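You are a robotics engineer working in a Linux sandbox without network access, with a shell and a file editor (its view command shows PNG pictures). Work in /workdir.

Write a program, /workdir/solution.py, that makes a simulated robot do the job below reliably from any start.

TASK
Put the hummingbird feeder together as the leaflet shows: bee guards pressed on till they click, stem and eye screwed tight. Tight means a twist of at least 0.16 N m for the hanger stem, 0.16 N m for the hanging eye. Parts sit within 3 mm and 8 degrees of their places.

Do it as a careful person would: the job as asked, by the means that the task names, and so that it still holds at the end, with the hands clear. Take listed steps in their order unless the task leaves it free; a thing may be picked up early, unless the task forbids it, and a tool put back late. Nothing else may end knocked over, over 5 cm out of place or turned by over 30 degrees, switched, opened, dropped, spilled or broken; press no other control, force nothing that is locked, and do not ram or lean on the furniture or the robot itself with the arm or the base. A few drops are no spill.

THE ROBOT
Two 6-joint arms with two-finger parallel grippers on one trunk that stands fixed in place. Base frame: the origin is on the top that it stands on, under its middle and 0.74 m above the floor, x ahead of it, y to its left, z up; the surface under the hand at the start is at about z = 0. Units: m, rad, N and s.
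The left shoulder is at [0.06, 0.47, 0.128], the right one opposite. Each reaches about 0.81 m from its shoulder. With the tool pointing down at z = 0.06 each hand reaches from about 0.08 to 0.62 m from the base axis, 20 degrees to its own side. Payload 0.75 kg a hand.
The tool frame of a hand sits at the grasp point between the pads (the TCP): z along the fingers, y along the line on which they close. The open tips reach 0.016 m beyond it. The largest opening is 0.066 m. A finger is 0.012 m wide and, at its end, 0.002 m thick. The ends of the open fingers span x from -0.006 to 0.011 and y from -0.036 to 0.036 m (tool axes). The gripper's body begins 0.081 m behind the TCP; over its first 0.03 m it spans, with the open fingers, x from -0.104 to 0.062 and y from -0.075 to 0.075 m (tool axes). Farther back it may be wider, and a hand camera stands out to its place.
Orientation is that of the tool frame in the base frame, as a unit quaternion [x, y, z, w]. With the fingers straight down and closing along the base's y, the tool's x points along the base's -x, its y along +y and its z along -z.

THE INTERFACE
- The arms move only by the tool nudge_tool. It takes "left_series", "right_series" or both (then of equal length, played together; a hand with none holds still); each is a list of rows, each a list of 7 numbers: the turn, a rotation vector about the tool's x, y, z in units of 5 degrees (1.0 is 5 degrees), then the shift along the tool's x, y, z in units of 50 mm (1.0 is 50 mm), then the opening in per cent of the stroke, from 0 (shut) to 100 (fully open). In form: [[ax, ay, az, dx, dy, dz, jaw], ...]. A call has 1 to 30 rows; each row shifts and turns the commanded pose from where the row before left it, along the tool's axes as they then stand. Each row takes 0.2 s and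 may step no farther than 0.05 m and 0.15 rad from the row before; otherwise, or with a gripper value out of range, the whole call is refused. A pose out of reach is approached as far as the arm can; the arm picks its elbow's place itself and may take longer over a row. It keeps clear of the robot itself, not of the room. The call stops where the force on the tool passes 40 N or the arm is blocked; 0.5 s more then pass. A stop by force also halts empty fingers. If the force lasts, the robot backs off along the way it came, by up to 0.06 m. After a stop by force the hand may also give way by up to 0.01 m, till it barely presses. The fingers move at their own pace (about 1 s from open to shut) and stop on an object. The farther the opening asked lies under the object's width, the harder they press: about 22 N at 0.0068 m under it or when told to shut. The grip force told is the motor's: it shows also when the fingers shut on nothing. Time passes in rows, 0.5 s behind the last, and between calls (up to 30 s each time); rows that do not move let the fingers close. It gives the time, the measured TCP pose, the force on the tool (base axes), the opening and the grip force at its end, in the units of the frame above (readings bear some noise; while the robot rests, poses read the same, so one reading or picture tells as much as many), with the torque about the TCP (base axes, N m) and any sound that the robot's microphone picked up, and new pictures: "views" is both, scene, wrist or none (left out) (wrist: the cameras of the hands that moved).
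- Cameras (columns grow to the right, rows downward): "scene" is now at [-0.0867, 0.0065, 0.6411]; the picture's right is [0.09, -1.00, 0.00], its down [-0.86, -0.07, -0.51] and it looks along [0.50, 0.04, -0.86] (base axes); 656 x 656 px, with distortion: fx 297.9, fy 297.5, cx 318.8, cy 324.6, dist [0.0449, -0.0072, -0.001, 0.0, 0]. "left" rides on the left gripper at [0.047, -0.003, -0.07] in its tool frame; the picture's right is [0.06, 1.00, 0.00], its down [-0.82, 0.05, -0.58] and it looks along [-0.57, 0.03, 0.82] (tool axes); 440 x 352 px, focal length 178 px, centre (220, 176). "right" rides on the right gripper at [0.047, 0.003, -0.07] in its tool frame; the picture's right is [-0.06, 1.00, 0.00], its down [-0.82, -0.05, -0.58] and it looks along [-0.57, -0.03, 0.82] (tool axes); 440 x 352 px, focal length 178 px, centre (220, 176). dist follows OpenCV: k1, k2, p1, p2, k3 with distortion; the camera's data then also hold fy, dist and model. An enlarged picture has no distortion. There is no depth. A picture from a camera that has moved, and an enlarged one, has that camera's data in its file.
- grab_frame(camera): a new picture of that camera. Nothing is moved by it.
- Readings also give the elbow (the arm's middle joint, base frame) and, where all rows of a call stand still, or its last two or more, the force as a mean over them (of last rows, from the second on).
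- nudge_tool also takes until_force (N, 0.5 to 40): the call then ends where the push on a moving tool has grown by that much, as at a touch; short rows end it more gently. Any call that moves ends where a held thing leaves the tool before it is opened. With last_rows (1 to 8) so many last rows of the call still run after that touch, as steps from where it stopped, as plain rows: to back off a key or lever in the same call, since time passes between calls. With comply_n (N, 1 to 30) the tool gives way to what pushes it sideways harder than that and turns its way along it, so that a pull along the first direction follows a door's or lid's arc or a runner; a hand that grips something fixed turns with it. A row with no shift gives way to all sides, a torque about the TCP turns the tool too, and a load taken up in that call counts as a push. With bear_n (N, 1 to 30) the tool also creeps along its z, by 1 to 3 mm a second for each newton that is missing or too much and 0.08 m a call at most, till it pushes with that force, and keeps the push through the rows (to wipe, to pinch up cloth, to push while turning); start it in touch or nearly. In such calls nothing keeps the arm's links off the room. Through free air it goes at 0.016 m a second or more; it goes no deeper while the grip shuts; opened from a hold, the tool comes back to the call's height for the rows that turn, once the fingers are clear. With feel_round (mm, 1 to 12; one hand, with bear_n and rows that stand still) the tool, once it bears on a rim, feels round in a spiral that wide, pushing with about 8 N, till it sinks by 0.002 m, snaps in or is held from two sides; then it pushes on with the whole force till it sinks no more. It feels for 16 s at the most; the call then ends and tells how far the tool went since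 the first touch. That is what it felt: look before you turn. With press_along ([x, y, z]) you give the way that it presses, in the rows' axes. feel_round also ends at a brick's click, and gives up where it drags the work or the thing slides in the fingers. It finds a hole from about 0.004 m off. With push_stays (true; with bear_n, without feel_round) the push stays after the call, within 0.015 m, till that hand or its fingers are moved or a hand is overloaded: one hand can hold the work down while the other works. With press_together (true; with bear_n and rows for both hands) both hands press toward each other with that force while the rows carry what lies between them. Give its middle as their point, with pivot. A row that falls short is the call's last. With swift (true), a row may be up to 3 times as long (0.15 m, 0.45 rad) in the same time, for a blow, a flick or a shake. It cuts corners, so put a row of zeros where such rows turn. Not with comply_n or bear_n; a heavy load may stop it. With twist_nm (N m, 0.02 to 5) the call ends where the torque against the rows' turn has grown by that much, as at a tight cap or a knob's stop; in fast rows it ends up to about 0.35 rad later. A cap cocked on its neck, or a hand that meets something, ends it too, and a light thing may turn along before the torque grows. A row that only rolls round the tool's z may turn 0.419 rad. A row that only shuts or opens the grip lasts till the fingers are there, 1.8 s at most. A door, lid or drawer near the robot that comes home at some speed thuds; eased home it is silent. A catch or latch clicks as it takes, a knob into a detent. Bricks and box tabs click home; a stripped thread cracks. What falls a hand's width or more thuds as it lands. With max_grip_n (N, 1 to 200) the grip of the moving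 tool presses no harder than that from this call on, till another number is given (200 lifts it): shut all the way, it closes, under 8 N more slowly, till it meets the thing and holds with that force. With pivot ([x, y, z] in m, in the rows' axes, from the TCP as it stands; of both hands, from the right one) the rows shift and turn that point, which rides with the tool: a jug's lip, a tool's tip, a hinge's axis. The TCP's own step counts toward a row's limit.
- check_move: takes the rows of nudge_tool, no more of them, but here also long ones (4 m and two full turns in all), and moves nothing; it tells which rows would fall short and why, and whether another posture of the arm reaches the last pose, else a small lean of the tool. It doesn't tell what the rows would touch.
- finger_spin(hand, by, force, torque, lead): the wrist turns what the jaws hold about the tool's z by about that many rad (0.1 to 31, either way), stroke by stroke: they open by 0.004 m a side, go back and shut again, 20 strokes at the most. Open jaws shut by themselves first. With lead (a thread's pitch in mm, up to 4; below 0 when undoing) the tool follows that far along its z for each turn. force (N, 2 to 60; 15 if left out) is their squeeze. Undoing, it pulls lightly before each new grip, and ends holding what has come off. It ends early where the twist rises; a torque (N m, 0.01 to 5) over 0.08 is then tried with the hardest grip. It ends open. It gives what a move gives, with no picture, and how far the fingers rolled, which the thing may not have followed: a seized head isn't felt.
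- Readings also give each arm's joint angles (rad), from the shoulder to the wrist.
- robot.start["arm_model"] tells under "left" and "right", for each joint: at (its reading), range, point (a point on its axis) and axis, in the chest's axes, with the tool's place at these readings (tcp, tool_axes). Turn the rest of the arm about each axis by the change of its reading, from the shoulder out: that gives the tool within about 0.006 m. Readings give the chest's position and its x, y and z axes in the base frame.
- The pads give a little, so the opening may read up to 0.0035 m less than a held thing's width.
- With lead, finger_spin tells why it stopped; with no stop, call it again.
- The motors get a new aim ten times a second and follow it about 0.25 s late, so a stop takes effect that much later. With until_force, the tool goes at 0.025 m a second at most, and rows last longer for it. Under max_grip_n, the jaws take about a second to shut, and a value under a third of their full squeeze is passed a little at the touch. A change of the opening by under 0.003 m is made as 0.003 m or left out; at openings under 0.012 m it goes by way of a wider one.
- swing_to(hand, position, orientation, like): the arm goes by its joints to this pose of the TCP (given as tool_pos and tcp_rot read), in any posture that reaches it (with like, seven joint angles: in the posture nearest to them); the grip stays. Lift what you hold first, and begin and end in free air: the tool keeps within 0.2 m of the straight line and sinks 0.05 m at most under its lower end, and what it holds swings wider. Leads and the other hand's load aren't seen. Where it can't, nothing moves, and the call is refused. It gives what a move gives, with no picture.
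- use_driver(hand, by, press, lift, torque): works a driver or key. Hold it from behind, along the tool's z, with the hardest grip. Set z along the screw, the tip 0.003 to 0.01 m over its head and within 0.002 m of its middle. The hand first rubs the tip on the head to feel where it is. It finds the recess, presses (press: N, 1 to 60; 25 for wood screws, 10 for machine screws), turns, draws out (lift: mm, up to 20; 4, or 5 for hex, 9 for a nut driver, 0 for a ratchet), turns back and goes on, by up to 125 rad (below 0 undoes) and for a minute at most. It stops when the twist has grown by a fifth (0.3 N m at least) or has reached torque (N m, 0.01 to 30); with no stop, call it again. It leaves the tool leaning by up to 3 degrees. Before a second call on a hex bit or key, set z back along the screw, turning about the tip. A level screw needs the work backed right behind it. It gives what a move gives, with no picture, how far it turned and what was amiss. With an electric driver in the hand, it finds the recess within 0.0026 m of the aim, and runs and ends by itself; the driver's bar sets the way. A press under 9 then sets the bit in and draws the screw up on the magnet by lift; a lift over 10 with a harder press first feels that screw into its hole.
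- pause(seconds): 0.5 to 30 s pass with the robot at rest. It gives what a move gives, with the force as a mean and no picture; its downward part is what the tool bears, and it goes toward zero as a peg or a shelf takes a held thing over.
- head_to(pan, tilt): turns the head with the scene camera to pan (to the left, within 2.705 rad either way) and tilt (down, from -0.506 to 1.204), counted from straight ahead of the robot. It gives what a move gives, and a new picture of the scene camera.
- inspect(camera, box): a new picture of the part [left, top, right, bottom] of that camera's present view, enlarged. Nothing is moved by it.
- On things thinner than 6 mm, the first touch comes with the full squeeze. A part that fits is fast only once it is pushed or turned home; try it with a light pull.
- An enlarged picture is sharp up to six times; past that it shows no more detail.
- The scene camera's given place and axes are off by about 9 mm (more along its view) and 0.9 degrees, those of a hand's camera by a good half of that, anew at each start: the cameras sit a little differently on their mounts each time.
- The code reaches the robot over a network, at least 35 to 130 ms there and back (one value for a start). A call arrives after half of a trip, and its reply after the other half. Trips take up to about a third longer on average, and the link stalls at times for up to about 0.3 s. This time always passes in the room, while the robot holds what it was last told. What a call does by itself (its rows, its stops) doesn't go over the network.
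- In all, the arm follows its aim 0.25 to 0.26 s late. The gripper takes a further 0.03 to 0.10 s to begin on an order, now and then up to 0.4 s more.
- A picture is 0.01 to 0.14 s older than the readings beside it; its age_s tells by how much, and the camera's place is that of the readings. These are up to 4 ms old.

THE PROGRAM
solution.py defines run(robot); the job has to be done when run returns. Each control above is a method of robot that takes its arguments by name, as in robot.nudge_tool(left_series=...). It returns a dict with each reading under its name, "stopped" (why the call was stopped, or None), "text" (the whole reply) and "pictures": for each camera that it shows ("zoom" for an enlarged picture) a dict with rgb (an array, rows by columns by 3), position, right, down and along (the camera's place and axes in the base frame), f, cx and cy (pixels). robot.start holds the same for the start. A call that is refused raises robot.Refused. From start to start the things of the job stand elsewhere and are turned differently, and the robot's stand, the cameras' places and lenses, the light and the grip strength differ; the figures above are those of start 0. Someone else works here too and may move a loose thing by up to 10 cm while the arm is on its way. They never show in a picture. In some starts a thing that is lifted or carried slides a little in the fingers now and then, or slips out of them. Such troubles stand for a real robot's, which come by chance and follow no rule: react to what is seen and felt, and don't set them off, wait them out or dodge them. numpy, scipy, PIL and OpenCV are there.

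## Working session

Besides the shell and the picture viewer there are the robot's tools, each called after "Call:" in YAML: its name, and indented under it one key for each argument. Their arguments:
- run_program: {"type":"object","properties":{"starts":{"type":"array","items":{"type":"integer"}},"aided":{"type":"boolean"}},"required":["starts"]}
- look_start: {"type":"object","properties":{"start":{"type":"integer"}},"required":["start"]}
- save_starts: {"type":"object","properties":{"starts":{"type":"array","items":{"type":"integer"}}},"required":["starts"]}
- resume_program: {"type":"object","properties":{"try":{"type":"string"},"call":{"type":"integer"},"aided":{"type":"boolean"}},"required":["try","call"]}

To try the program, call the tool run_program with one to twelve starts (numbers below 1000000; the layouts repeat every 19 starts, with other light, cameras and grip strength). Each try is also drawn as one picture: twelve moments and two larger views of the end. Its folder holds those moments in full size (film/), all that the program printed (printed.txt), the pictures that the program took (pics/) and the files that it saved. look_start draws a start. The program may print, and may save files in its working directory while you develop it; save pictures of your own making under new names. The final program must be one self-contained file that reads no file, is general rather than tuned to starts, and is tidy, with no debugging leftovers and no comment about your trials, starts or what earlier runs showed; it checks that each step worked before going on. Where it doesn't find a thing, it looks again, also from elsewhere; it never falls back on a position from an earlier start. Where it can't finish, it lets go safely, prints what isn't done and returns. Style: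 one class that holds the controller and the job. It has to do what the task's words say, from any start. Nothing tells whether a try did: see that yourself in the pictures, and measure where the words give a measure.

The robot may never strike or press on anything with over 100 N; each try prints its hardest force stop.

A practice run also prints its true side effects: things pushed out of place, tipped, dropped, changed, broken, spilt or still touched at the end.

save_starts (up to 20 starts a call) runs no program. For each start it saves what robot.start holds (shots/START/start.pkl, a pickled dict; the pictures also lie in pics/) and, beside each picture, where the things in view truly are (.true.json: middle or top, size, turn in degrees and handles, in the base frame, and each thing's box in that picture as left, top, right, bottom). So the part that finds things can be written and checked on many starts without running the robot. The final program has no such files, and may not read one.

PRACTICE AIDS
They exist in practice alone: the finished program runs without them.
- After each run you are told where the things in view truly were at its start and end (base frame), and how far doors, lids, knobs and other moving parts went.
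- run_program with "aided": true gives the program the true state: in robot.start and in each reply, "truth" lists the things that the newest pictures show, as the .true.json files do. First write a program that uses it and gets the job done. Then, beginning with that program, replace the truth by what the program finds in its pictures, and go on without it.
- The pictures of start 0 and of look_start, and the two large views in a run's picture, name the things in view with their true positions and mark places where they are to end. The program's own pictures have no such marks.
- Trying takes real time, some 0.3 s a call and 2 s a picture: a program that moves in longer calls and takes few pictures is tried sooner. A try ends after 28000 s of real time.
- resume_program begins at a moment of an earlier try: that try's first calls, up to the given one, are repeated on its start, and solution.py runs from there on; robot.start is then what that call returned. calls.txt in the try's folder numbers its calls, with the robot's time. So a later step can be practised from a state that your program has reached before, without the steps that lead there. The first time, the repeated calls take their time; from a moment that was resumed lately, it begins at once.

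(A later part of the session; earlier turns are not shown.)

View /workdir/runs/032_start104/film.png

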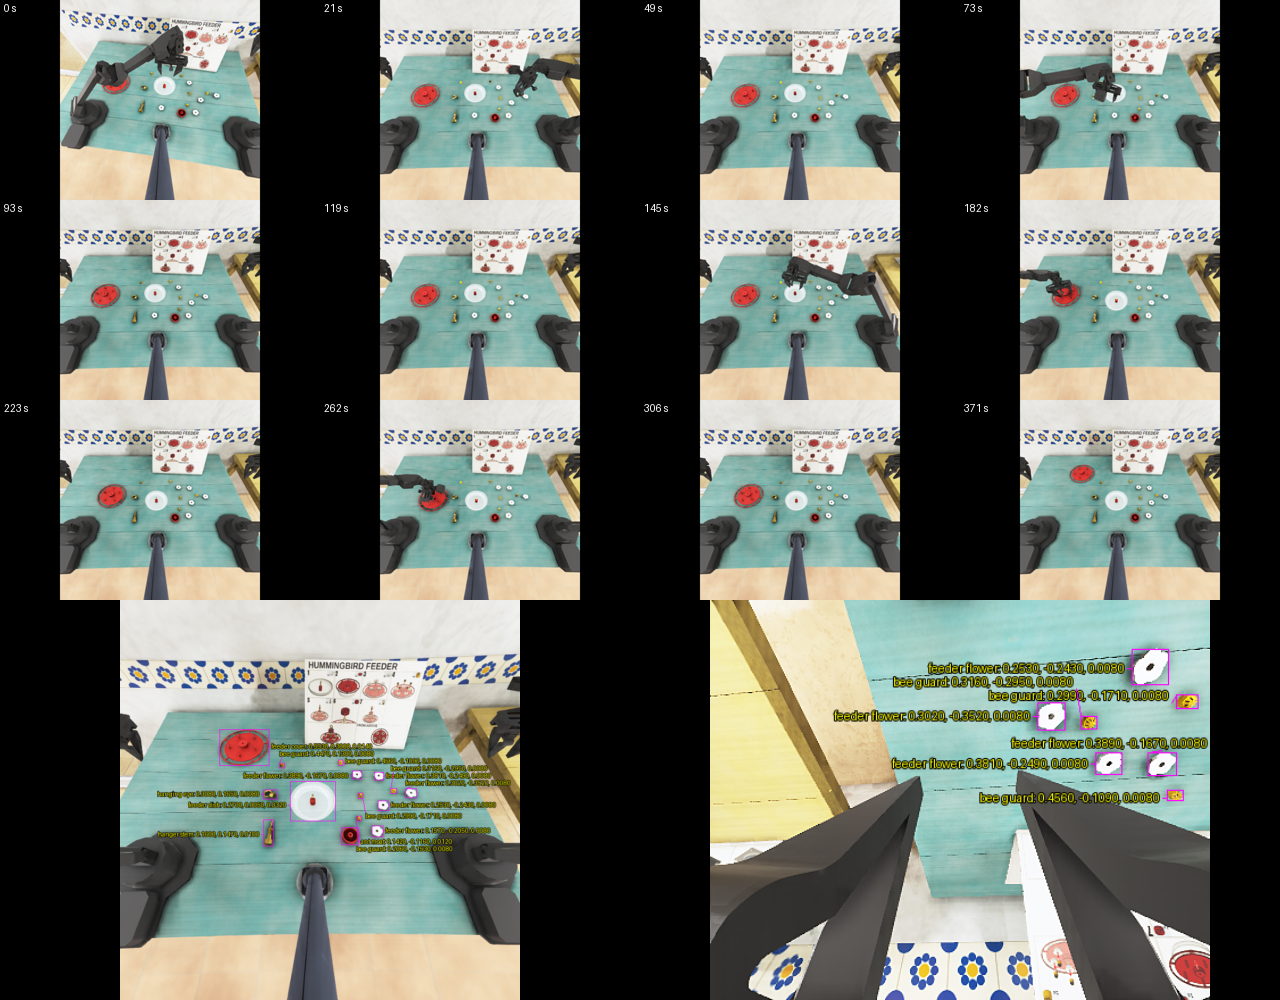

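```bash
cd /workdir; ls runs/032_start104; ls runs/032_start104/pics | wc -l; cut -c1-220 runs/032_start104/calls.txt | sed -n 1,240p | awk '{print}' | head -c 9000
```

```text
calls.txt
film
film.png
pics
printed.txt
solution.py
154
1 1.0 s swing_to
2 1.8 s swing_to
3 6.1 s nudge_tool
4 8.2 s nudge_tool
5 9.3 s head_to
6 9.8 s inspect
7 10.4 s inspect
8 11.3 s inspect
9 13.5 s inspect
10 13.8 s inspect
11 14.0 s inspect
12 14.5 s inspect
13 15.3 s inspect
14 16.5 s inspect
15 16.8 s inspect
16 17.6 s inspect
17 20.7 s nudge_tool
18 20.8 s grab_frame
19 26.2 s nudge_tool
20 26.2 s grab_frame
21 30.1 s nudge_tool
22 30.1 s grab_frame
23 36.9 s nudge_tool
24 37.9 s nudge_tool
25 38.0 s grab_frame
26 42.8 s nudge_tool
27 42.9 s grab_frame
28 48.6 s nudge_tool
29 51.4 s nudge_tool
30 51.5 s grab_frame
31 56.1 s nudge_tool
32 56.2 s grab_frame
33 59.9 s nudge_tool
34 60.0 s grab_frame
35 67.2 s nudge_tool
36 68.6 s nudge_tool
37 68.7 s grab_frame
38 72.7 s nudge_tool
39 72.8 s grab_frame
40 74.9 s nudge_tool
41 75.0 s inspect
42 76.6 s nudge_tool
43 76.6 s inspect
44 78.7 s nudge_tool
45 79.7 s nudge_tool
46 80.7 s nudge_tool
47 81.7 s nudge_tool
48 82.6 s nudge_tool
49 83.8 s nudge_tool
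50 85.4 s nudge_tool
51 92.0 s nudge_tool
52 93.0 s head_to
53 98.0 s nudge_tool
54 98.0 s inspect
55 99.2 s nudge_tool
56 100.0 s swing_to
57 100.0 s inspect
58 100.9 s nudge_tool
59 101.7 s swing_to
60 101.7 s inspect
61 102.8 s nudge_tool
62 103.6 s nudge_tool
63 104.4 s swing_to
64 105.5 s nudge_tool
65 106.3 s swing_to
66 107.1 s nudge_tool
67 107.9 s swing_to
68 108.7 s nudge_tool
69 109.5 s swing_to
70 110.8 s nudge_tool
71 111.7 s swing_to
72 113.3 s nudge_tool
73 114.9 s nudge_tool
74 119.4 s nudge_tool
75 120.5 s head_to
76 125.8 s nudge_tool
77 125.8 s inspect
78 127.7 s nudge_tool
79 128.7 s nudge_tool
80 129.8 s nudge_tool
81 129.9 s inspect
82 131.5 s nudge_tool
83 135.4 s nudge_tool
84 135.5 s inspect
85 137.1 s nudge_tool
86 138.5 s nudge_tool
87 139.7 s nudge_tool
88 141.5 s nudge_tool
89 144.5 s nudge_tool
90 144.6 s inspect
91 146.6 s nudge_tool
92 147.6 s nudge_tool
93 148.8 s nudge_tool
94 148.8 s inspect
95 150.5 s nudge_tool
96 152.6 s nudge_tool
97 152.7 s inspect
98 154.3 s nudge_tool
99 155.7 s nudge_tool
100 156.9 s nudge_tool
101 158.7 s nudge_tool
102 163.0 s nudge_tool
103 165.4 s nudge_tool
104 165.5 s grab_frame
105 166.9 s nudge_tool
106 168.5 s nudge_tool
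107 171.4 s nudge_tool
108 172.4 s head_to
109 175.4 s nudge_tool
110 175.4 s grab_frame
111 177.4 s nudge_tool
112 178.3 s nudge_tool
113 179.3 s nudge_tool
114 180.3 s nudge_tool
115 181.3 s nudge_tool
116 182.5 s nudge_tool
117 184.1 s nudge_tool
118 186.5 s nudge_tool
119 187.6 s head_to
120 190.3 s nudge_tool
121 190.4 s grab_frame
122 192.4 s nudge_tool
123 193.4 s nudge_tool
124 194.4 s nudge_tool
125 195.3 s nudge_tool
126 196.3 s nudge_tool
127 198.0 s nudge_tool
128 198.1 s grab_frame
129 199.7 s nudge_tool
130 205.2 s nudge_tool
131 205.2 s grab_frame
132 205.3 s inspect
133 207.0 s nudge_tool
134 211.9 s nudge_tool
135 211.9 s grab_frame
136 213.6 s nudge_tool
137 215.0 s nudge_tool
138 216.1 s nudge_tool
139 217.9 s nudge_tool
140 219.5 s nudge_tool
141 222.0 s nudge_tool
142 223.0 s head_to
143 226.6 s nudge_tool
144 226.7 s grab_frame
145 228.0 s nudge_tool
146 229.6 s nudge_tool
147 232.9 s nudge_tool
148 234.0 s head_to
149 237.0 s nudge_tool
150 237.1 s grab_frame
151 238.2 s nudge_tool
152 238.3 s grab_frame
153 240.3 s nudge_tool
154 241.3 s nudge_tool
155 242.3 s nudge_tool
156 243.4 s nudge_tool
157 244.3 s nudge_tool
158 246.0 s nudge_tool
159 246.1 s grab_frame
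160 247.8 s nudge_tool
161 254.1 s nudge_tool
162 254.1 s grab_frame
163 254.2 s inspect
164 255.9 s nudge_tool
165 260.4 s nudge_tool
166 260.5 s grab_frame
167 262.1 s nudge_tool
168 263.5 s nudge_tool
169 264.7 s nudge_tool
170 266.5 s nudge_tool
171 268.1 s nudge_tool
172 272.0 s nudge_tool
173 273.1 s head_to
174 276.5 s nudge_tool
175 276.6 s grab_frame
176 277.9 s nudge_tool
177 278.0 s grab_frame
178 279.9 s nudge_tool
179 281.1 s nudge_tool
180 281.1 s grab_frame
181 282.8 s nudge_tool
182 286.7 s nudge_tool
183 286.8 s grab_frame
184 286.9 s inspect
185 288.6 s nudge_tool
186 294.8 s nudge_tool
187 294.9 s grab_frame
188 296.5 s nudge_tool
189 297.9 s nudge_tool
190 299.1 s nudge_tool
191 300.9 s nudge_tool
192 302.4 s nudge_tool
193 304.8 s nudge_tool
194 305.9 s head_to
195 309.0 s nudge_tool
196 309.1 s grab_frame
197 310.2 s nudge_tool
198 310.3 s grab_frame
199 312.3 s nudge_tool
200 313.3 s nudge_tool
201 314.9 s nudge_tool
202 315.0 s grab_frame
203 316.7 s nudge_tool
204 321.2 s nudge_tool
205 321.3 s grab_frame
206 321.4 s inspect
207 323.1 s nudge_tool
208 326.3 s nudge_tool
209 326.4 s grab_frame
210 328.0 s nudge_tool
211 329.4 s nudge_tool
212 330.6 s nudge_tool
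213 332.4 s nudge_tool
214 333.9 s nudge_tool
215 337.6 s nudge_tool
216 338.7 s head_to
217 343.2 s nudge_tool
218 343.3 s grab_frame
219 344.5 s nudge_tool
220 344.5 s grab_frame
221 346.5 s nudge_tool
222 347.7 s nudge_tool
223 347.8 s grab_frame
224 349.4 s nudge_tool
225 353.6 s nudge_tool
226 353.6 s grab_frame
227 353.8 s inspect
228 355.4 s nudge_tool
229 359.6 s nudge_tool
230 359.7 s grab_frame
231 361.4 s nudge_tool
232 362.7 s nudge_tool
233 363.9 s nudge_tool
234 365.7 s nudge_tool
235 367.3 s nudge_tool
236 370.6 s nudge_tool
```

```bash
cd /workdir && cat src/c_class.py | sed -n 1,360p
```

```text
# ---------------------------------------------------------------- the controller and the job

SLACK = np.r_[[0.25 * MM] * 3, [0.1 * DEG] * 3]  # what the model of an arm leaves unexplained
FIT_ERROR = np.r_[[0.08 * MM] * 3, [0.15 * DEG] * 3]  # what no fit of an outline gets below
WORK_PLACE = np.array([0.26, 0, 0])  # from here both arms reach all round the feeder
TOP_PLACE = np.array([0.225, 0, 0])  # and from here up to its top
WORK_ROOM = 0.13
SLIDE = np.r_[[0.7 * MM] * 3, [1.2 * DEG] * 3]  # how far a part may creep in the fingers
TILTS = (0, 12, -12, 24, -24, 36, -36, 46, -46, 50, -50)
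STAND_UP_TILTS = (34, 38, 30)
SKEWS = (0, 11, -11, 22, -22)
ROLLS = np.linspace(-2.75, 2.75, 56)
SEATED_TWIST = 0.07
TIGHT_TWISTS = (0.23, 0.23, 0.23, 0.22, 0.21, 0.2, 0.19, 0.18)  # stroke by stroke, in case the fingers slip
PECKS = (3, 6, 12, 12)  # how often a part is lowered after each aiming
ENTERED = 2.3 * MM  # a part that has sunk so far is past the tip of its peg or rod
GRAZE = rise(4 * MM)  # fingertips that reach as low as the part that they hold may touch down with it
TRIES = 10
COLOURS = ("red", "gold", "white")


def off_work_place(places):
    return np.minimum(apart(places, WORK_PLACE), apart(places, TOP_PLACE))


class Feeder:
    """Finds the parts, drives both arms and builds the feeder."""

    def __init__(self, robot):
        self.robot = robot
        self.P = np.zeros((0, 0))
        self.head = self.node(None, np.eye(4), np.zeros(6))
        self.scene = self.camera("scene", self.head, np.eye(4), 10 * MM, 0.9 * DEG)
        self.arms = [self.new_arm(side) for side in SHOULDERS]
        self.parts = [self.node(None, np.eye(4), np.zeros(6), kind=kind, shape=SHAPES[kind],
                                known=False, fitted=False, snug=False, secure=False, bearer=None, seat=None)
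                      for kind, spec in KINDS.items() for _ in range(spec.count)]
        self.dish, self.cover, self.stem = self.parts[0], self.parts[1], self.parts[-3]
        self.fixed_heights = robot_heights()
        self.sounds, self.stopped = [], ""
        self.setbacks, self.dice = 0, np.random.default_rng(0)

    # ------------------------------------------------------------ the filter

    def allot(self, sigma):
        """Adds unknowns with these standard deviations to the filter."""
        size = len(self.P)
        self.P = np.pad(self.P, (0, len(sigma)))
        self.P[size:, size:] = np.diag(np.square(sigma))
        return slice(size, len(self.P))

    def node(self, parent, T, sigma, **more):
        """A frame whose pose on its parent is estimated."""
        return Record(parent=parent, T=T, columns=self.allot(sigma), side=None, **more)

    def camera(self, name, parent, T, off_place, off_axes):
        picture = self.robot.start["pictures"][name]
        lens = view_of(picture, None)
        return self.node(parent, T, [off_place] * 3 + [off_axes] * 3, name=name,
                         f=lens.f, centre=lens.centre, size=lens.size)

    def new_arm(self, side):
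        read = self.read_tool(side, self.robot.start)
        q = backward(side, read)
        arm = Record(side=side, q=q, aim=q, bias=np.zeros(6), base=np.zeros(3),
                     opening=STROKE, width=self.robot.start[side + "_width"], parked=False,
                     angles=self.robot.start[side + "_joint angles"],
                     mount=inverse(read) @ camera_pose(self.robot.start["pictures"][side]),
                     columns=self.allot([0.012] * 3 + [0.05] * 3 + [0.012, 0.008, 0.006]))
        arm.tool = self.node(arm, np.eye(4), SLACK)
        arm.camera = self.camera(side, arm.tool, arm.mount, 5 * MM, 0.5 * DEG)
        return arm

    def pose(self, node):
        if node is None:
            return np.eye(4)
        if node.side:
            return shift(node.base) @ forward(node.side, node.q + node.bias)
        return self.pose(node.parent) @ node.T

    def place(self, part):
        return carry(self.pose(part), part.shape.middle[None])[0]

    def sensitivity(self, node):
        """How each unknown moves a frame, as twists in the base frame."""
        if node is not None and not node.side:
            G = self.sensitivity(node.parent)
            G[:, node.columns] += adjoint(self.pose(node))
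            return G
        G = np.zeros((6, len(self.P)))
        if node is not None:
            frames = links(node.side, node.q + node.bias)
            joints = [adjoint(shift(node.base) @ T)[:, 3 + axis] for T, axis in zip(frames, JOINT_AXES)]
            G[:, node.columns] = np.c_[np.transpose(joints), np.eye(6, 3)]
        return G

    def relation(self, node, other):
        """A frame's pose as seen from another, and how each unknown changes it."""
        T = self.pose(node)
        return (inverse(self.pose(other)) @ T,
                adjoint(inverse(T)) @ (self.sensitivity(node) - self.sensitivity(other)))

    def absorb(self, J, H, pull, floor):
        """Takes in a measurement of the twist J x, unless it is too surprising."""
        soften = np.linalg.inv(np.eye(6) + H @ np.diag(floor ** 2))
        H, pull, cross = soften @ H, soften @ pull, self.P @ J.T
        blend = np.linalg.inv(np.eye(6) + H @ J @ cross)
        change = cross @ blend @ pull
        if (blend @ pull) @ (J @ change) > 36:
            return False
        self.P -= cross @ blend @ H @ cross.T
        self.P = (self.P + self.P.T) / 2 + np.diag((0.01 * change) ** 2)
        for arm in self.arms:
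            arm.bias, arm.base = arm.bias + change[arm.columns][:6], arm.base + change[arm.columns][6:]
        for node in self.nodes():
            node.T = node.T @ step(change[node.columns])
        return True

    def nodes(self):
        return [self.scene] + [n for arm in self.arms for n in (arm.tool, arm.camera)] + self.parts

    def loosen(self, node, sigma):
        """Allows for a shift and turn of about this size, along the base axes."""
        self.P[node.columns, node.columns] += spread(self.pose(node), sigma)

    def assume(self, part, parent, T, sigma):
        """Forgets what was known of a part and puts it at T on a parent."""
        part.parent, part.T, part.known = parent, T, True
        self.P[part.columns], self.P[:, part.columns] = 0, 0
        self.loosen(part, sigma)

    @staticmethod
    def forget(part):
        part.parent = None
        part.known = part.fitted = part.snug = part.secure = False

    def attach(self, part, parent):
        """From now on the part moves with this parent."""
        A = np.eye(len(self.P))
        part.T, A[part.columns] = self.relation(part, parent)
        part.parent, self.P = parent, A @ self.P @ A.T

    # ------------------------------------------------------------ looking

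    def picture(self, camera, middle=None, extent=0.0):
        """A picture, or an enlarged one of this many pixels round a pixel."""
        if middle is None or extent > 0.9 * camera.size[1]:
            picture = self.robot.grab_frame(camera=camera.name)["pictures"][camera.name]
        else:
            half = camera.size / 2 * max(extent / camera.size[1], 1 / 6)
            middle = np.clip(middle, half, camera.size - half)
            box = [int(edge) for edge in np.r_[middle - half, middle + half]]
            picture = self.robot.inspect(camera=camera.name, box=box)["pictures"]["zoom"]
        for arm in self.arms:
            if camera is arm.camera:
                arm.q = backward(arm.side, camera_pose(picture) @ inverse(arm.mount))
        return view_of(picture, camera)

    def close_up(self, camera, *parts, margin=12 * MM):
        """An enlarged picture that just holds these parts."""
        points = np.concatenate([carry(self.relation(part, camera)[0], part.shape.points) for part in parts])
        pixels = project(camera, points)
        low, high = pixels.min(0), pixels.max(0)
        extent = (high - low).max() + 2 * margin * camera.f / points[:, 2].mean()
        return self.picture(camera, (low + high) / 2, extent)

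    def hidden(self, view, part):
        """The pixels in which the arms, higher parts or parts of its own colour may hide a part."""
        mask = blank(view)
        to_camera, level = inverse(self.pose(view.camera)), self.place(part)[2]
        for other in sorted(self.parts, key=lambda other: self.place(other)[2]):
            if other.known and other.columns != part.columns and other is not part.parent:
                hides = self.place(other)[2] > level or other.shape.colour == part.shape.colour
                silhouette(view, other.shape, to_camera @ self.pose(other), mask, int(hides))
        for arm in self.arms:
            pieces = [np.concatenate(pair) for finger in fingers(arm.width) for pair in zip(finger, finger[1:])]
            if view.camera is self.scene:
                forearm = inverse(self.pose(arm.tool)) @ links(arm.side, arm.q)[2]
                pieces += GRIPPER_PIECES + [carry(forearm, FOREARM_BODY)]
            for piece in pieces:
                points = carry(to_camera @ self.pose(arm.tool), piece)
                if points[:, 2].min() > 5 * MM:
                    paint(mask, project(view, points))
        return grown(mask, int(2 + 0.5 * MM * view.f / self.relation(part, view.camera)[0][2, 3].clip(0.07)))

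    def measure(self, view, part, window=None, variants=(np.eye(4),)):
        """Fits a part's outline near its expected place; None if the picture shows too little of that."""
        expected, J = self.relation(part, view.camera)
        middle = carry(expected, part.shape.middle[None])[0]
        if middle[2] < 0.03:
            return None
        hidden = self.hidden(view, part)
        if len(outline(view, part.shape, expected, hidden)[0]) < 14:
            return None
        scale = view.f / middle[2]
        floor = FIT_ERROR + np.r_[[0.1 / scale] * 3, [0.1 / scale / part.shape.radius] * 3]
        doubt = J @ self.P @ J.T + np.diag(floor ** 2)
        if window is None:
            across = (expected[:3, :3] @ adjoint(shift(-part.shape.middle))[:3])
            across = np.c_[np.eye(2), -middle[:2] / middle[2]] @ across
            window = 3.2 * np.sqrt(np.linalg.eigvalsh(across @ doubt @ across.T)[-1])
        start = expected
        if window * scale > 2 + 0.5 * MM * scale or len(variants) > 1:
            start = match_silhouette(view, part.shape, expected @ np.array(variants), window * scale, hidden)[1]
        fit = fit_outline(view, part.shape, start, expected, doubt, hidden)
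        fit.J, fit.floor = J, floor
        return fit

    def observe(self, view, part, *search):
        """Looks for a part where it is expected.  True: found, and the filter has learnt from it;
        False: it isn't there; None: the picture doesn't show enough of that place."""
        fit = self.measure(view, part, *search)
        return fit and bool(fit.share > 0.5 and self.absorb(fit.J, fit.H, fit.pull, fit.floor))

    def tint(self, view, part):
        """How much of a part's place in a picture has its colour; None if little of it is in view."""
        T = self.relation(part, view.camera)[0]
        middle = project(view, carry(T, part.shape.middle[None])[0])
        whole = silhouette(view, part.shape, T, blank(view)) > 0
        visible = whole & (self.hidden(view, part) == 0)
        if ((middle > 0) & (middle < view.size)).all() and visible.sum() > max(0.15 * whole.sum(), 12):
            return colour_map(view, part.shape.colour)[visible].mean()
        return None

    def looks_seated(self, view, part):
        """Whether a picture shows a part on the feeder; None if it can't tell."""
        tint = self.tint(view, part)
        return None if tint is None else bool(tint > (0.2 if KINDS[part.kind].threaded else 0.4))  # brass mirrors

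    def track_feeder(self, camera, slide, spin):
        """Finds the feeder after it may have shifted and turned by about this much.  Gives the picture."""
        self.loosen(self.cover, self.on_table(self.cover, self.pose(self.cover), slide, spin))
        turns = turn(Z, np.arange(-1, 1.01, 1 / 12) * min(3 * spin, 36 * DEG))
        view = self.close_up(camera, self.cover, margin=12 * MM + 3 * slide)
        require(self.observe(view, self.cover, 3 * slide, turns), "the feeder isn't where it was seen")
        return view

    def in_sight(self, camera, poses, places):
        """Which places a hand camera at these poses shows clear of the open fingers."""
        points = carry(inverse(poses), places)
        u, v = np.moveaxis(project(camera, points) / camera.size, -1, 0)
        return ((points[..., 2] > 0.06) & (points[..., 2] < 0.35) & (abs(u - 0.5) < 0.45) & (v > 0.06)
                & ((v < 0.38) | (abs(u - 0.5) < 0.11) & (v < 0.8)))

    def bulk(self, part):
        return SHAPES["bowl"] if part is self.dish else SHAPES[part.kind]

    def loose_parts(self):
        return [part for part in self.parts if part.known and part.parent is None]

    def look_around(self, arm):
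        """Corrects the arm's model by the parts that its camera shows, the loneliest part first."""
        parts = self.loose_parts()
        places = np.array([self.place(part) for part in parts])
        seen = self.in_sight(arm.camera, self.pose(arm.camera), places)

        def loneliness(k):
            return min([apart(places[k], places[j]) for j, other in enumerate(parts)
                        if j != k and other.shape.colour == parts[k].shape.colour] + [1])

        order = [parts[k] for k in sorted(np.flatnonzero(seen), key=loneliness, reverse=True)]
        view = self.picture(arm.camera)
        before = self.P.copy(), arm.bias, arm.base, [node.T for node in self.nodes()]
        for first in range(min(3, len(order))):
            results = [self.observe(view, part) for part in order[first:] + order[:first]]
            if results.count(True) >= 2 * results.count(False):
                return
            self.P, arm.bias, arm.base = before[0].copy(), before[1], before[2]
            for node, T in zip(self.nodes(), before[3]):
                node.T = T

    def calibrate(self, arm):
        """Shows the hand camera a few groups of parts, each time with another turn of the wrist."""
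        self.take_turn(arm)
        chart = self.chart()
        spots = MAP_PLACES[::16, ::16].reshape(-1, 2)
        spots = spots[(abs(apart(spots, SHOULDERS[arm.side]) - 0.38) < 0.12) & (spots[:, 0] > 0.15)]
        bearings = heading(spots - SHOULDERS[arm.side][:2])
        for yaw, tilt in ((0, 0), (70, -20), (140, 0), (-60, 20), (-130, -15)):
            poses = (shift(np.c_[spots, np.full(len(spots), 0.14)]) @ turn(Z, bearings + yaw * DEG)
                     @ DOWN @ turn(Y, tilt * DEG))
            parts = self.loose_parts()
            seen = self.in_sight(arm.camera, poses @ arm.camera.T, np.array([self.place(p) for p in parts]))
            cost = 3 * apart(spots, self.pose(arm.tool)[:3, 3]) - 2 * np.sqrt(seen.sum(1))
            best = self.cheapest(arm, poses, cost, STROKE, chart, roomy=True)
            if best is not None:
                self.travel(arm, poses[best], chart)
                self.look_around(arm)

    # ------------------------------------------------------------ finding the parts

    def turn_head(self, pan, tilt):
        picture = self.robot.head_to(pan=pan, tilt=tilt)["pictures"]["scene"]
        self.head.T = camera_pose(picture)
        return view_of(picture, self.scene)

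    def ground(self, view, pixel):
        """The place on the table, or on the cover, of a low thing that is seen at this pixel."""
        T, deck = self.pose(view.camera), self.pose(self.cover)[2, 3] + DECK * MM
        place = cast(view, T, pixel, deck + 0.01)
        if not (self.cover.known and apart(place, self.place(self.cover)) < 0.08):
            place = cast(view, T, pixel, 0.01)
        return place - [0, 0, 0.01]

    def strange_blobs(self, view, colour):
        """The blobs of a colour over the free table that no known part accounts for."""
        T, explained = self.pose(view.camera), blank(view)
        for part in self.parts:
            shape = SHAPES["bowl" if colour == "white" and part is self.dish else part.kind]
            if part.known and (shape.colour in (colour, "warm") or part is self.cover and colour == "white"):
                silhouette(view, shape, inverse(T) @ self.pose(part), explained, int(shape.colour in (colour, "warm")))
        scale = view.f / T[2, 3]
        mask = (colour_map(view, colour) > 0.5) & (grown(explained, int(1 + 2 * MM * scale)) == 0)
        _, _, stats, middles = cv2.connectedComponentsWithStats(grown(mask.astype(np.uint8), int(1.5 * MM * scale)))
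        for (left, top, wide, high, area), middle in zip(stats[1:], middles[1:]):
            place = self.ground(view, middle)
            if (area > 15 * (MM * scale) ** 2 and look_up(self.fixed_heights, place) == 0
                    and -0.07 < place[0] < 0.8 and abs(place[1]) < 0.65):
                whole = min(left, top) > 0 and (np.array([left + wide, top + high]) < view.size).all()
                yield middle, max(wide, high) * (inverse(T) @ np.r_[place, 1])[2] / view.f, whole

    def best_rest(self, view, kind, place, tilt, hidden):
        """The best silhouette score of a part that rests near a place at this lean, and its pose."""
        T, shape = self.pose(view.camera), SHAPES[kind]
        yaws = np.arange(0, 360 if tilt % 180 else KINDS[kind].period or 1, 4 if kind == "cover" else 12)
        spins = range(0, 72, 12) if (kind, tilt) == ("flower", 90) else [90]
        poses = np.concatenate([resting(kind, place, yaws, tilt, spin) for spin in spins])
        window = (4 * MM + min(0.5 * shape.radius, 0.02)) * view.f / np.linalg.norm(T[:3, 3] - place)
        score, seen = match_silhouette(view, shape, inverse(T) @ poses, window, hidden)
        best = poses[np.abs(poses - T @ seen)[:, :3, :3].sum((1, 2)).argmin()]
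        return score, shift(cast(view, T, project(view, seen[:3, 3]), best[2, 3]) - best[:3, 3]) @ best

    def identify(self, view, colour, middle, extent):
        """Takes a blob for the missing part whose silhouette fits it best, in doubt for an upright one."""
        place, choices = self.ground(view, middle), []
        for kind, spec in KINDS.items():
            if SHAPES[kind].colour.replace("warm", "red") == colour and 0.7 < extent / SHAPES[kind].radius < 3.6:
                for tilt in spec.grips:
                    score, pose = self.best_rest(view, kind, place, tilt, blank(view))
                    choices.append((score + 0.08 * (tilt == 0), score, kind, pose))
        if choices:
            _, score, kind, pose = max(choices, key=lambda choice: choice[0])
            part = next((p for p in self.missing() if p.kind == kind), None)
            if part and score > 0.5:
                self.assume(part, None, pose, self.on_table(part, pose, 0.1, 10 * DEG))
                part.known = bool(self.observe(view, part, 0))

    def recognise(self, view, part):
        """Makes sure from nearby that a loose part rests as it was seen; else learns how it does."""
        def trial(window, bonus):
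            fit = self.measure(view, part, window)
            return fit.share - 0.01 * fit.surprise + bonus if fit else 0, part.T, self.P.copy(), window

        seen, hidden, trials = part.T, self.hidden(view, part), [trial(None, 0.1)]
        floor = carry(seen, part.shape.points)[:, 2].min() if posture(part.kind, seen) else seen[2, 3]
        place = np.r_[self.place(part)[:2], floor]
        for tilt in KINDS[part.kind].grips if trials[0][0] < 0.95 else ():
            pose = self.best_rest(view, part.kind, place, tilt, hidden)[1]
```

```bash
cd /workdir && ls runs/032_start104/pics | grep png | tr '\n' ' '; cat t15.py; sed -n 360,685p src/c_class.py
```

```text
000_left.png 000_right.png 000_scene.png 006_scene.png 007_zoom.png 008_zoom.png 009_zoom.png 010_zoom.png 011_zoom.png 012_zoom.png 013_zoom.png 015_zoom.png 016_zoom.png 017_zoom.png 018_zoom.png 021_right.png 024_right.png 026_right.png 030_right.png 033_right.png 037_left.png 040_left.png 042_left.png 046_left.png 049_left.png 051_zoom.png 053_zoom.png 065_scene.png 067_zoom.png 071_zoom.png 074_zoom.png 092_scene.png 094_zoom.png 099_zoom.png 103_zoom.png 110_zoom.png 114_zoom.png 118_zoom.png 126_left.png 130_scene.png 132_left.png 142_scene.png 144_left.png 152_left.png 155_left.png 156_zoom.png 160_left.png 167_scene.png 169_left.png 173_scene.png 175_left.png 177_left.png 184_left.png 188_left.png 189_zoom.png 192_left.png 200_scene.png 202_left.png 204_left.png 207_left.png 210_left.png 211_zoom.png 215_left.png 223_scene.png 225_left.png 227_left.png 231_left.png 234_left.png 235_zoom.png 239_left.png 246_scene.png 248_left.png 250_left.png 253_left.png 256_left.png 257_zoom.png 261_left.png """show the pictures of given calls side by side"""
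from dev import *
ims=[]
for spec in sys.argv[1:]:
    run,calls=spec.split(':'); calls=list(map(int,calls.split(',')))
    for name,kw,r,n in tape(f'runs/{run}/tape.pkl'):
        if n in calls and isinstance(r,dict) and r.get('pictures'):
            im=np.ascontiguousarray(list(r['pictures'].values())[0]['rgb']); im=cv2.resize(im,(440,352),interpolation=cv2.INTER_AREA)
            cv2.putText(im,f'{run[4:]} {n}',(4,14),0,0.5,(255,0,255),1); ims.append(im)
        if n>max(calls): break
while len(ims)%3: ims.append(ims[0]*0)
cv2.imwrite('v/a.png',np.vstack([np.hstack(ims[i:i+3]) for i in range(0,len(ims),3)])[...,::-1])
            pose = self.best_rest(view, part.kind, place, tilt, hidden)[1]
            self.assume(part, None, pose, self.on_table(part, pose, 0.1, 10 * DEG))
            trials.append(trial(0, 0))
        _, part.T, self.P, window = max(trials, key=lambda result: result[0])
        part.known = bool(self.observe(view, part, window))
        require(part.known and np.linalg.norm(gap(seen, part.T)[3:]) < 0.25, f"the {part.kind} isn't as it was seen")

    def on_table(self, part, T, slide, twist):
        """The errors of a part that rests on the table."""
        if lies(part.kind, T):
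            return [slide, slide, 0.5 * MM, 1.5 * DEG, 1.5 * DEG, twist]
        return [slide, slide, 0.1 * MM, 0, 0, twist if KINDS[part.kind].period else 0]

    def missing(self):
        return [part for part in self.parts if not part.known]

    def search(self, view):
        """Looks closely at each strange blob of a picture, as long as parts are missing."""
        for colour in COLOURS:
            done = []
            while any(part.shape.colour.replace("warm", "red") == colour for part in self.missing()):
                todo = [middle for middle, _, _ in self.strange_blobs(view, colour)
                        if all(apart(middle, other) > 20 for other in done)]
                if not todo:
                    break
                done.append(todo[0])
                near = self.picture(view.camera, todo[0], 165)
                for shade in COLOURS:
                    for middle, extent, whole in self.strange_blobs(near, shade):
                        if whole:
                            self.identify(near, shade, middle, extent)

    def take_stock(self):
        """Finds the feeder anew and sees which parts are on it."""
        self.track_feeder(self.scene, 35 * MM, 30 * DEG)
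        view, found = self.close_up(self.scene, self.cover, margin=0.04), self.cover.T

        def agreement(fifths):
            self.cover.T = found @ turn(Z, fifths * 72 * DEG)
            return sum(bool(self.looks_seated(view, part)) for part in self.parts[2:] if part.fitted)

        agreement(max(range(5), key=agreement))
        for part in self.parts[2:]:
            if part.fitted and (part.kind == "flower" or not part.secure) and self.looks_seated(view, part) is False:
                self.forget(part)
        for part in self.missing():
            part.bearer, seats = self.free_seats(part.kind, [0])
            for part.seat in seats if part.kind == self.next_kind() else ():
                self.assume(part, part.bearer, part.seat, np.zeros(6))
                if self.looks_seated(view, part):
                    self.count_as_seated(part)
                    break
                self.forget(part)

    def survey(self):
        """Looks over the table, with the arms out of the way, until all parts are known.
        Where the scene camera doesn't show them all, the hand cameras search too."""
        for arm in self.arms:
            self.park(arm)
        for pan, tilt in ((0, 1.05), (0.35, 0.9), (-0.35, 0.9)):
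            view = self.turn_head(pan, tilt)
            if not pan and not self.cover.known:
                self.fixed_heights = np.maximum(robot_heights(), leaflet_heights(view, self.pose(self.scene)))
            if not pan and self.cover.fitted:
                self.take_stock()
            for part in self.loose_parts():
                tint = self.tint(view, part)
                part.known = part.fitted or tint is None or tint > 0.25
            self.search(view)
            if not self.missing():
                return
        for arm in self.arms:
            shoulder = SHOULDERS[arm.side]
            self.take_turn(arm)
            for inward, stretch, yaw in ((0, 0.35, 0), (35, 0.45, 0), (55, 0.45, -70), (70, 0.35, 0)):
                side = -np.sign(shoulder[1]) * DEG
                self.travel(arm, shift(shoulder) @ turn(Z, side * inward) @ shift([stretch, 0, 0.06])
                            @ turn(Z, side * yaw) @ DOWN, self.chart())
                self.search(self.picture(arm.camera))
                if not self.missing():
                    return
        raise RuntimeError("not found: " + ", ".join(part.kind for part in self.missing()))

    # ------------------------------------------------------------ moving

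    @staticmethod
    def read_tool(side, reply):
        T = shift(reply[side + "_tool_pos"])
        T[:3, :3] = Rotation.from_quat(reply[side + "_tcp_rot"]).as_matrix()
        return T

    def take_readings(self, reply):
        for arm in self.arms:
            q = backward(arm.side, self.read_tool(arm.side, reply))
            keep, columns = np.exp(-abs(q - arm.q).max() / 0.3), arm.tool.columns
            arm.tool.T = step(keep * gap(np.eye(4), arm.tool.T))
            self.P[columns] *= keep
            self.P[:, columns] *= keep
            self.P[columns, columns] += (1 - keep ** 2) * np.diag(SLACK ** 2)
            arm.q, arm.width, arm.angles = q, reply[arm.side + "_width"], reply[arm.side + "_joint angles"]
        self.sounds += str(reply.get("heard", "")).replace(",", " ").split()
        return reply

    def joints(self, arm, T):
        """The joint readings at which the tool truly stands at T."""
        return backward(arm.side, shift(-arm.base) @ T @ inverse(arm.tool.T)) - arm.bias

    def aim_for(self, arm, q, sense=0, force=0.0):
        """Where to aim the joints so that, coming in this sense, they stop at q and press down so hard."""
        lever, held = levers(arm.side, q), self.load(arm)
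        force -= KINDS[held.kind].weight if held else 0
        aim = (q + np.array([1, np.linalg.norm(lever[0])]) @ (SAG + sense * FRICTION)
               - force * lever[:, 2] * [0, 1, 1, 0, 0, 0] / STIFFNESS)
        return np.r_[aim[0].clip(-SWING_STOP, SWING_STOP), aim[1:]]

    def take_command(self, arm):
        """Makes the arm's command known, by giving it one that keeps the arm where it is."""
        arm.aim = self.aim_for(arm, arm.q)
        T = forward(arm.side, arm.aim)
        with suppress(self.robot.Refused):
            self.take_readings(self.robot.swing_to(hand=arm.side, position=T[:3, 3].tolist(), like=list(arm.angles),
                                                   orientation=Rotation.from_matrix(T[:3, :3]).as_quat().tolist()))

    def send(self, arm, aims, **options):
        """Commands these joint angles, one row each unless the step is too long.  It ends early
        where the arm falls short or meets the twist that the options name."""
        path = [arm.aim]
        for aim in aims:
            twist, change = gap(*forward(arm.side, np.array([path[-1], aim]))), aim - path[-1]
            angle = max(np.linalg.norm(twist[3:]), abs(change).max())
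            count = int(max(np.linalg.norm(twist[:3]) / 0.047, angle / (0.14 if change[:5].any() else 0.41))) + 1
            path += list(np.linspace(path[-1], aim, count + 1)[1:])
        for first in range(0, len(path) - 1, 30):
            poses = forward(arm.side, np.array(path[first:first + 31]))
            steps = gap(poses[:-1], poses[1:]).round(9)
            jaw = np.full(len(steps), min(arm.opening / STROKE, 1) * 100)
            rows = np.c_[steps[:, 3:] / (5 * DEG), steps[:, :3] / 0.05, jaw]
            reply = self.take_readings(self.robot.nudge_tool(**{arm.side + "_series": rows.tolist()}, **options))
            arm.aim, held = path[first + len(rows)], self.load(arm)
            self.stopped, short = reply["stopped"] or "", "out of reach" in reply["text"]
            for other in self.arms if self.stopped else [arm] if short else []:
                self.take_command(other)
            if held and (arm.width < 2 * MM or "left the tool" in self.stopped):
                self.lose(held)
            require(not self.stopped or "twist_nm" in options and "torque" in self.stopped, self.stopped)
            if self.stopped or short:
                return

    def lose(self, part):
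        if part.fitted:
            self.count_as_seated(part)
        else:
            self.forget(part)
        raise RuntimeError(f"the {part.kind} has slipped out of the fingers")

    def follow(self, arm, goals):
        """Goes through these joint readings, one row each, aiming past them by what sag and friction take."""
        aims, reached, sense = [], arm.q, np.zeros(6)
        for goal in goals:
            moves = abs(goal - reached) > 0.0012
            sense, reached = np.where(moves, np.sign(goal - reached), sense), np.where(moves, goal, reached)
            aims.append(self.aim_for(arm, goal, sense))
        self.send(arm, aims + aims[-1:])

    def drive(self, arm, path, pace):
        """Follows a path of joint readings, starting and ending gently."""
        path = np.vstack([arm.q, path])
        poses = forward(arm.side, path)
        steps = gap(poses[:-1], poses[1:])
        length = np.maximum(np.linalg.norm(steps[:, :3], axis=1) / 0.04, np.linalg.norm(steps[:, 3:], axis=1) / 0.125)
        length = np.r_[0, np.cumsum(length + 1e-9)] / pace
        speeds = [0.3]
        while sum(speeds) < length[-1]:
            ramp = 0.3 + 0.35 * np.arange(len(speeds) + 1)
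            speeds = np.minimum(np.minimum(ramp, ramp[::-1]), 1)
        times = np.cumsum(speeds) / sum(speeds) * length[-1]
        self.follow(arm, np.transpose([np.interp(times, length, column) for column in path.T]))

    def glide(self, arm, T, pace=1.0):
        """Moves the tool to T in a straight line."""
        here = self.pose(arm.tool)
        twist = gap(here, T)
        self.drive(arm, self.joints(arm, np.array([here @ step(twist * k / 6) for k in range(1, 7)])), pace)

    def settle(self, arm, T, sideways, upward):
        """Moves the tool to T and corrects until it reads within these distances of it.  The last
        millimetres are left to shoulder and wrist; a joint that sticks is urged on harder."""
        urge, askew = np.zeros(6), np.hypot(*gap(self.pose(arm.tool), T)[3:5]) > 1.8 * DEG
        for _ in range(5):
            off, before = (T - self.pose(arm.tool))[:3, 3], arm.q
            if askew or np.hypot(*off[:2]) > 4 * MM or abs(off[2]) > 8 * MM:
                self.glide(arm, T, pace=0.5)
                askew = False
            elif np.hypot(*off[:2]) < sideways and abs(off[2]) < upward:
                break
            else:
                change = self.fine_move(arm, off, [upward, sideways, sideways])
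                self.follow(arm, [arm.q + change + urge * np.sign(change)])
                urge = np.where(abs(arm.q - before) < 0.4 * abs(change), urge + 0.003, 0)

    def confirm(self, arm, T, tolerance):
        require(np.linalg.norm((self.pose(arm.tool) - T)[:3, 3]) < tolerance, "the hand hasn't got to its aim")

    def fine_move(self, arm, offset, tolerances):
        """The turns of shoulder and wrist that shift the tool, less those too small to be worth it."""
        lever = levers(arm.side, arm.q)[[1, 3, 4]]
        change = np.linalg.solve(lever.T, offset)
        change *= abs(change) * np.linalg.norm(lever, axis=1) > 0.6 * np.array(tolerances)
        return np.r_[0, change[0], 0, change[1:], 0]

    def push(self, arm, force):
        """Presses straight down with about this force."""
        aim = self.aim_for(arm, arm.q, np.array([0, 1, 1, 0, 0, 0]), force)
        self.send(arm, np.linspace(arm.aim, aim, int(abs(aim - arm.aim).max() / 0.02) + 2)[1:])

    def set_jaw(self, arm, opening):
        arm.opening = opening
        self.send(arm, [arm.aim])

    def load(self, arm):
        return next((part for part in self.parts if part.known and part.parent is arm.tool), None)

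    def chart(self, *ignored):
        """The heights of all that stands on the table, with three sizes of margin."""
        pieces = []
        for part in self.parts:
            if part.known and not any(part is other for other in ignored + tuple(map(self.load, self.arms))):
                for shape in (SHAPES["dish"], SHAPES["bowl"]) if part is self.dish else (part.shape,):
                    points = carry(self.pose(part), shape.points)
                    pieces += [points[piece] for piece in shape.pieces]
        heights = np.zeros_like(self.fixed_heights)
        for piece in sorted(pieces, key=lambda points: points[:, 2].max()):
            paint(heights, (piece[:, :2] - MAP_CORNER) / CELL, float(piece[:, 2].max()))
        heights = np.maximum(heights, self.fixed_heights)
        return Record(tight=grown(heights, 1) + 0.5 * MM, wide=grown(heights, 4) + 6 * MM,
                      roomy=grown(heights, 8) + 14 * MM)

    def clearance(self, arm, q, opening, chart, roomy=False):
        """How high fingers, gripper and forearm stand over the chart at these joint readings."""
        frames = shift(arm.base) @ np.array(links(arm.side, q + arm.bias))
        tips, held = fingers(min(opening, STROKE)).reshape(-1, 3), self.load(arm)
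        if held and roomy:
            tips = np.r_[tips, carry(held.T, self.bulk(held).points[::5])]
        bodies = ((carry(frames[-1], tips), chart.roomy if roomy else chart.tight),
                  (carry(frames[-1], GRIPPER_BODY), chart.wide), (carry(frames[2], FOREARM_BODY), chart.wide))
        return np.stack([(points[..., 2] - look_up(heights, points)).min(-1) for points, heights in bodies], -1)

    def is_clear(self, arm, q, opening, chart, roomy=False, least=0):
        """Whether the arm touches nothing at these joint readings; roomy: with room for travel."""
        return (spares_robot(arm.side, forward(arm.side, q))
                & (self.clearance(arm, q, opening, chart, roomy) > least).all(-1))

    def present_clearance(self, arm, opening, chart):
        """The clearance that a way has to keep: none is asked beyond what the arm has now."""
        return np.minimum(self.clearance(arm, arm.q, opening, chart) - MM, 0)

    def feasible(self, arm, poses, cost, opening, chart, roomy=False, lift=0.0):
        """Which of these tool poses the arm can take, and leave by lifting, the cheapest first."""
        q = self.joints(arm, np.array([poses, rise(lift / 2) @ poses, rise(lift) @ poses]))
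        order = np.flatnonzero(reachable(arm.side, q).all(0) & np.isfinite(cost))
        order = order[np.argsort(cost[order], kind="stable")]
        for first in range(0, len(order), 24):
            batch = order[first:first + 24]
            yield from batch[self.is_clear(arm, q[:, batch], opening, chart, roomy).all(0)]

    def cheapest(self, *arguments, **options):
        return next(self.feasible(*arguments, **options), None)

    def effort(self, arm, poses):
        """About how many seconds the arm needs to get to these tool poses."""
        seconds = abs((self.joints(arm, poses) - arm.q) * [2.5, 2.5, 2, 1.7, 1.7, 1.7]).max(-1)
        return seconds + 4 * self.whim(len(poses))

    def whim(self, count):
        """A share of chance in the costs after repeated setbacks, so that other ways get tried."""
        return max(self.setbacks - 1, 0) * self.dice.random(count)

    def way_to(self, arm, T, chart, leeway):
        """Joint readings that lead to a tool pose, over and round what is in the way; or None.
        Only within the leeway of its ends may the way be narrow."""
        shoulder, goal = np.array(SHOULDERS[arm.side]), self.joints(arm, T)
        ends, opening = forward(arm.side, np.array([arm.q, goal]))[:, :3, 3], max(arm.width, arm.opening)
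        least = self.present_clearance(arm, opening, chart)

        def detours(pose):
            inward = np.r_[shoulder[:2] - pose[:2, 3], 0] / apart(shoulder, pose[:3, 3])
            offsets = [inward * pull + [ahead, 0, up] for up in (0, 0.03, 0.06, 0.1, 0.15)
                       for pull, ahead in ((0, 0), (0.06, 0), (0.14, 0), (0, 0.1), (0, -0.08))]
            q = self.joints(arm, shift(offsets) @ pose)
            return q[reachable(arm.side, q, RESERVE)]

        def between(a, b):
            return np.linspace(a, b, int(abs((b - a) * [1, 1, 1, 0.5, 0.5, 0.3]).max() / 0.025) + 2)

        def is_free(a, b):
            path = between(a, b)
            away = cdist(forward(arm.side, path)[:, :3, 3], ends).min(1)
            return (self.is_clear(arm, path[away > leeway], opening, chart, True).all()
                    and self.is_clear(arm, path[away > 0.004], opening, chart, False, least).all())

        outs = [arm.q] + [q for q in detours(self.pose(arm.tool)) if is_free(arm.q, q)]
        ins = [q for q in detours(T) if is_free(q, goal)]
        ways = sorted(([arm.q, a, b, goal] for a in outs for b in ins),
                      key=lambda way: np.linalg.norm(np.diff(way, axis=0), axis=1).sum())
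        return next((np.vstack(list(map(between, way, way[1:]))) for way in ways if is_free(*way[1:3])), None)

    def travel(self, arm, T, chart):
        ways = (self.way_to(arm, T, chart, leeway) for leeway in (0.015, 0.035, 0.07, 0.14))
        way = next((way for way in ways if way is not None), None)
        require(way is not None, "there is no free way")
        arm.parked = False
        self.drive(arm, way, pace=0.8 if self.load(arm) else 1.0)
        self.confirm(arm, T, 20 * MM)

    def park(self, arm):
        """Brings an arm out of the other's way and out of the scene camera's view."""
        if not arm.parked:
            home = shift([0.28, SHOULDERS[arm.side][1], 0.25]) @ DOWN
            self.travel(arm, home, self.chart())
            arm.parked = True

    def other(self, arm):
        return self.arms[arm is self.arms[0]]

    def take_turn(self, arm):
        self.park(self.other(arm))
```

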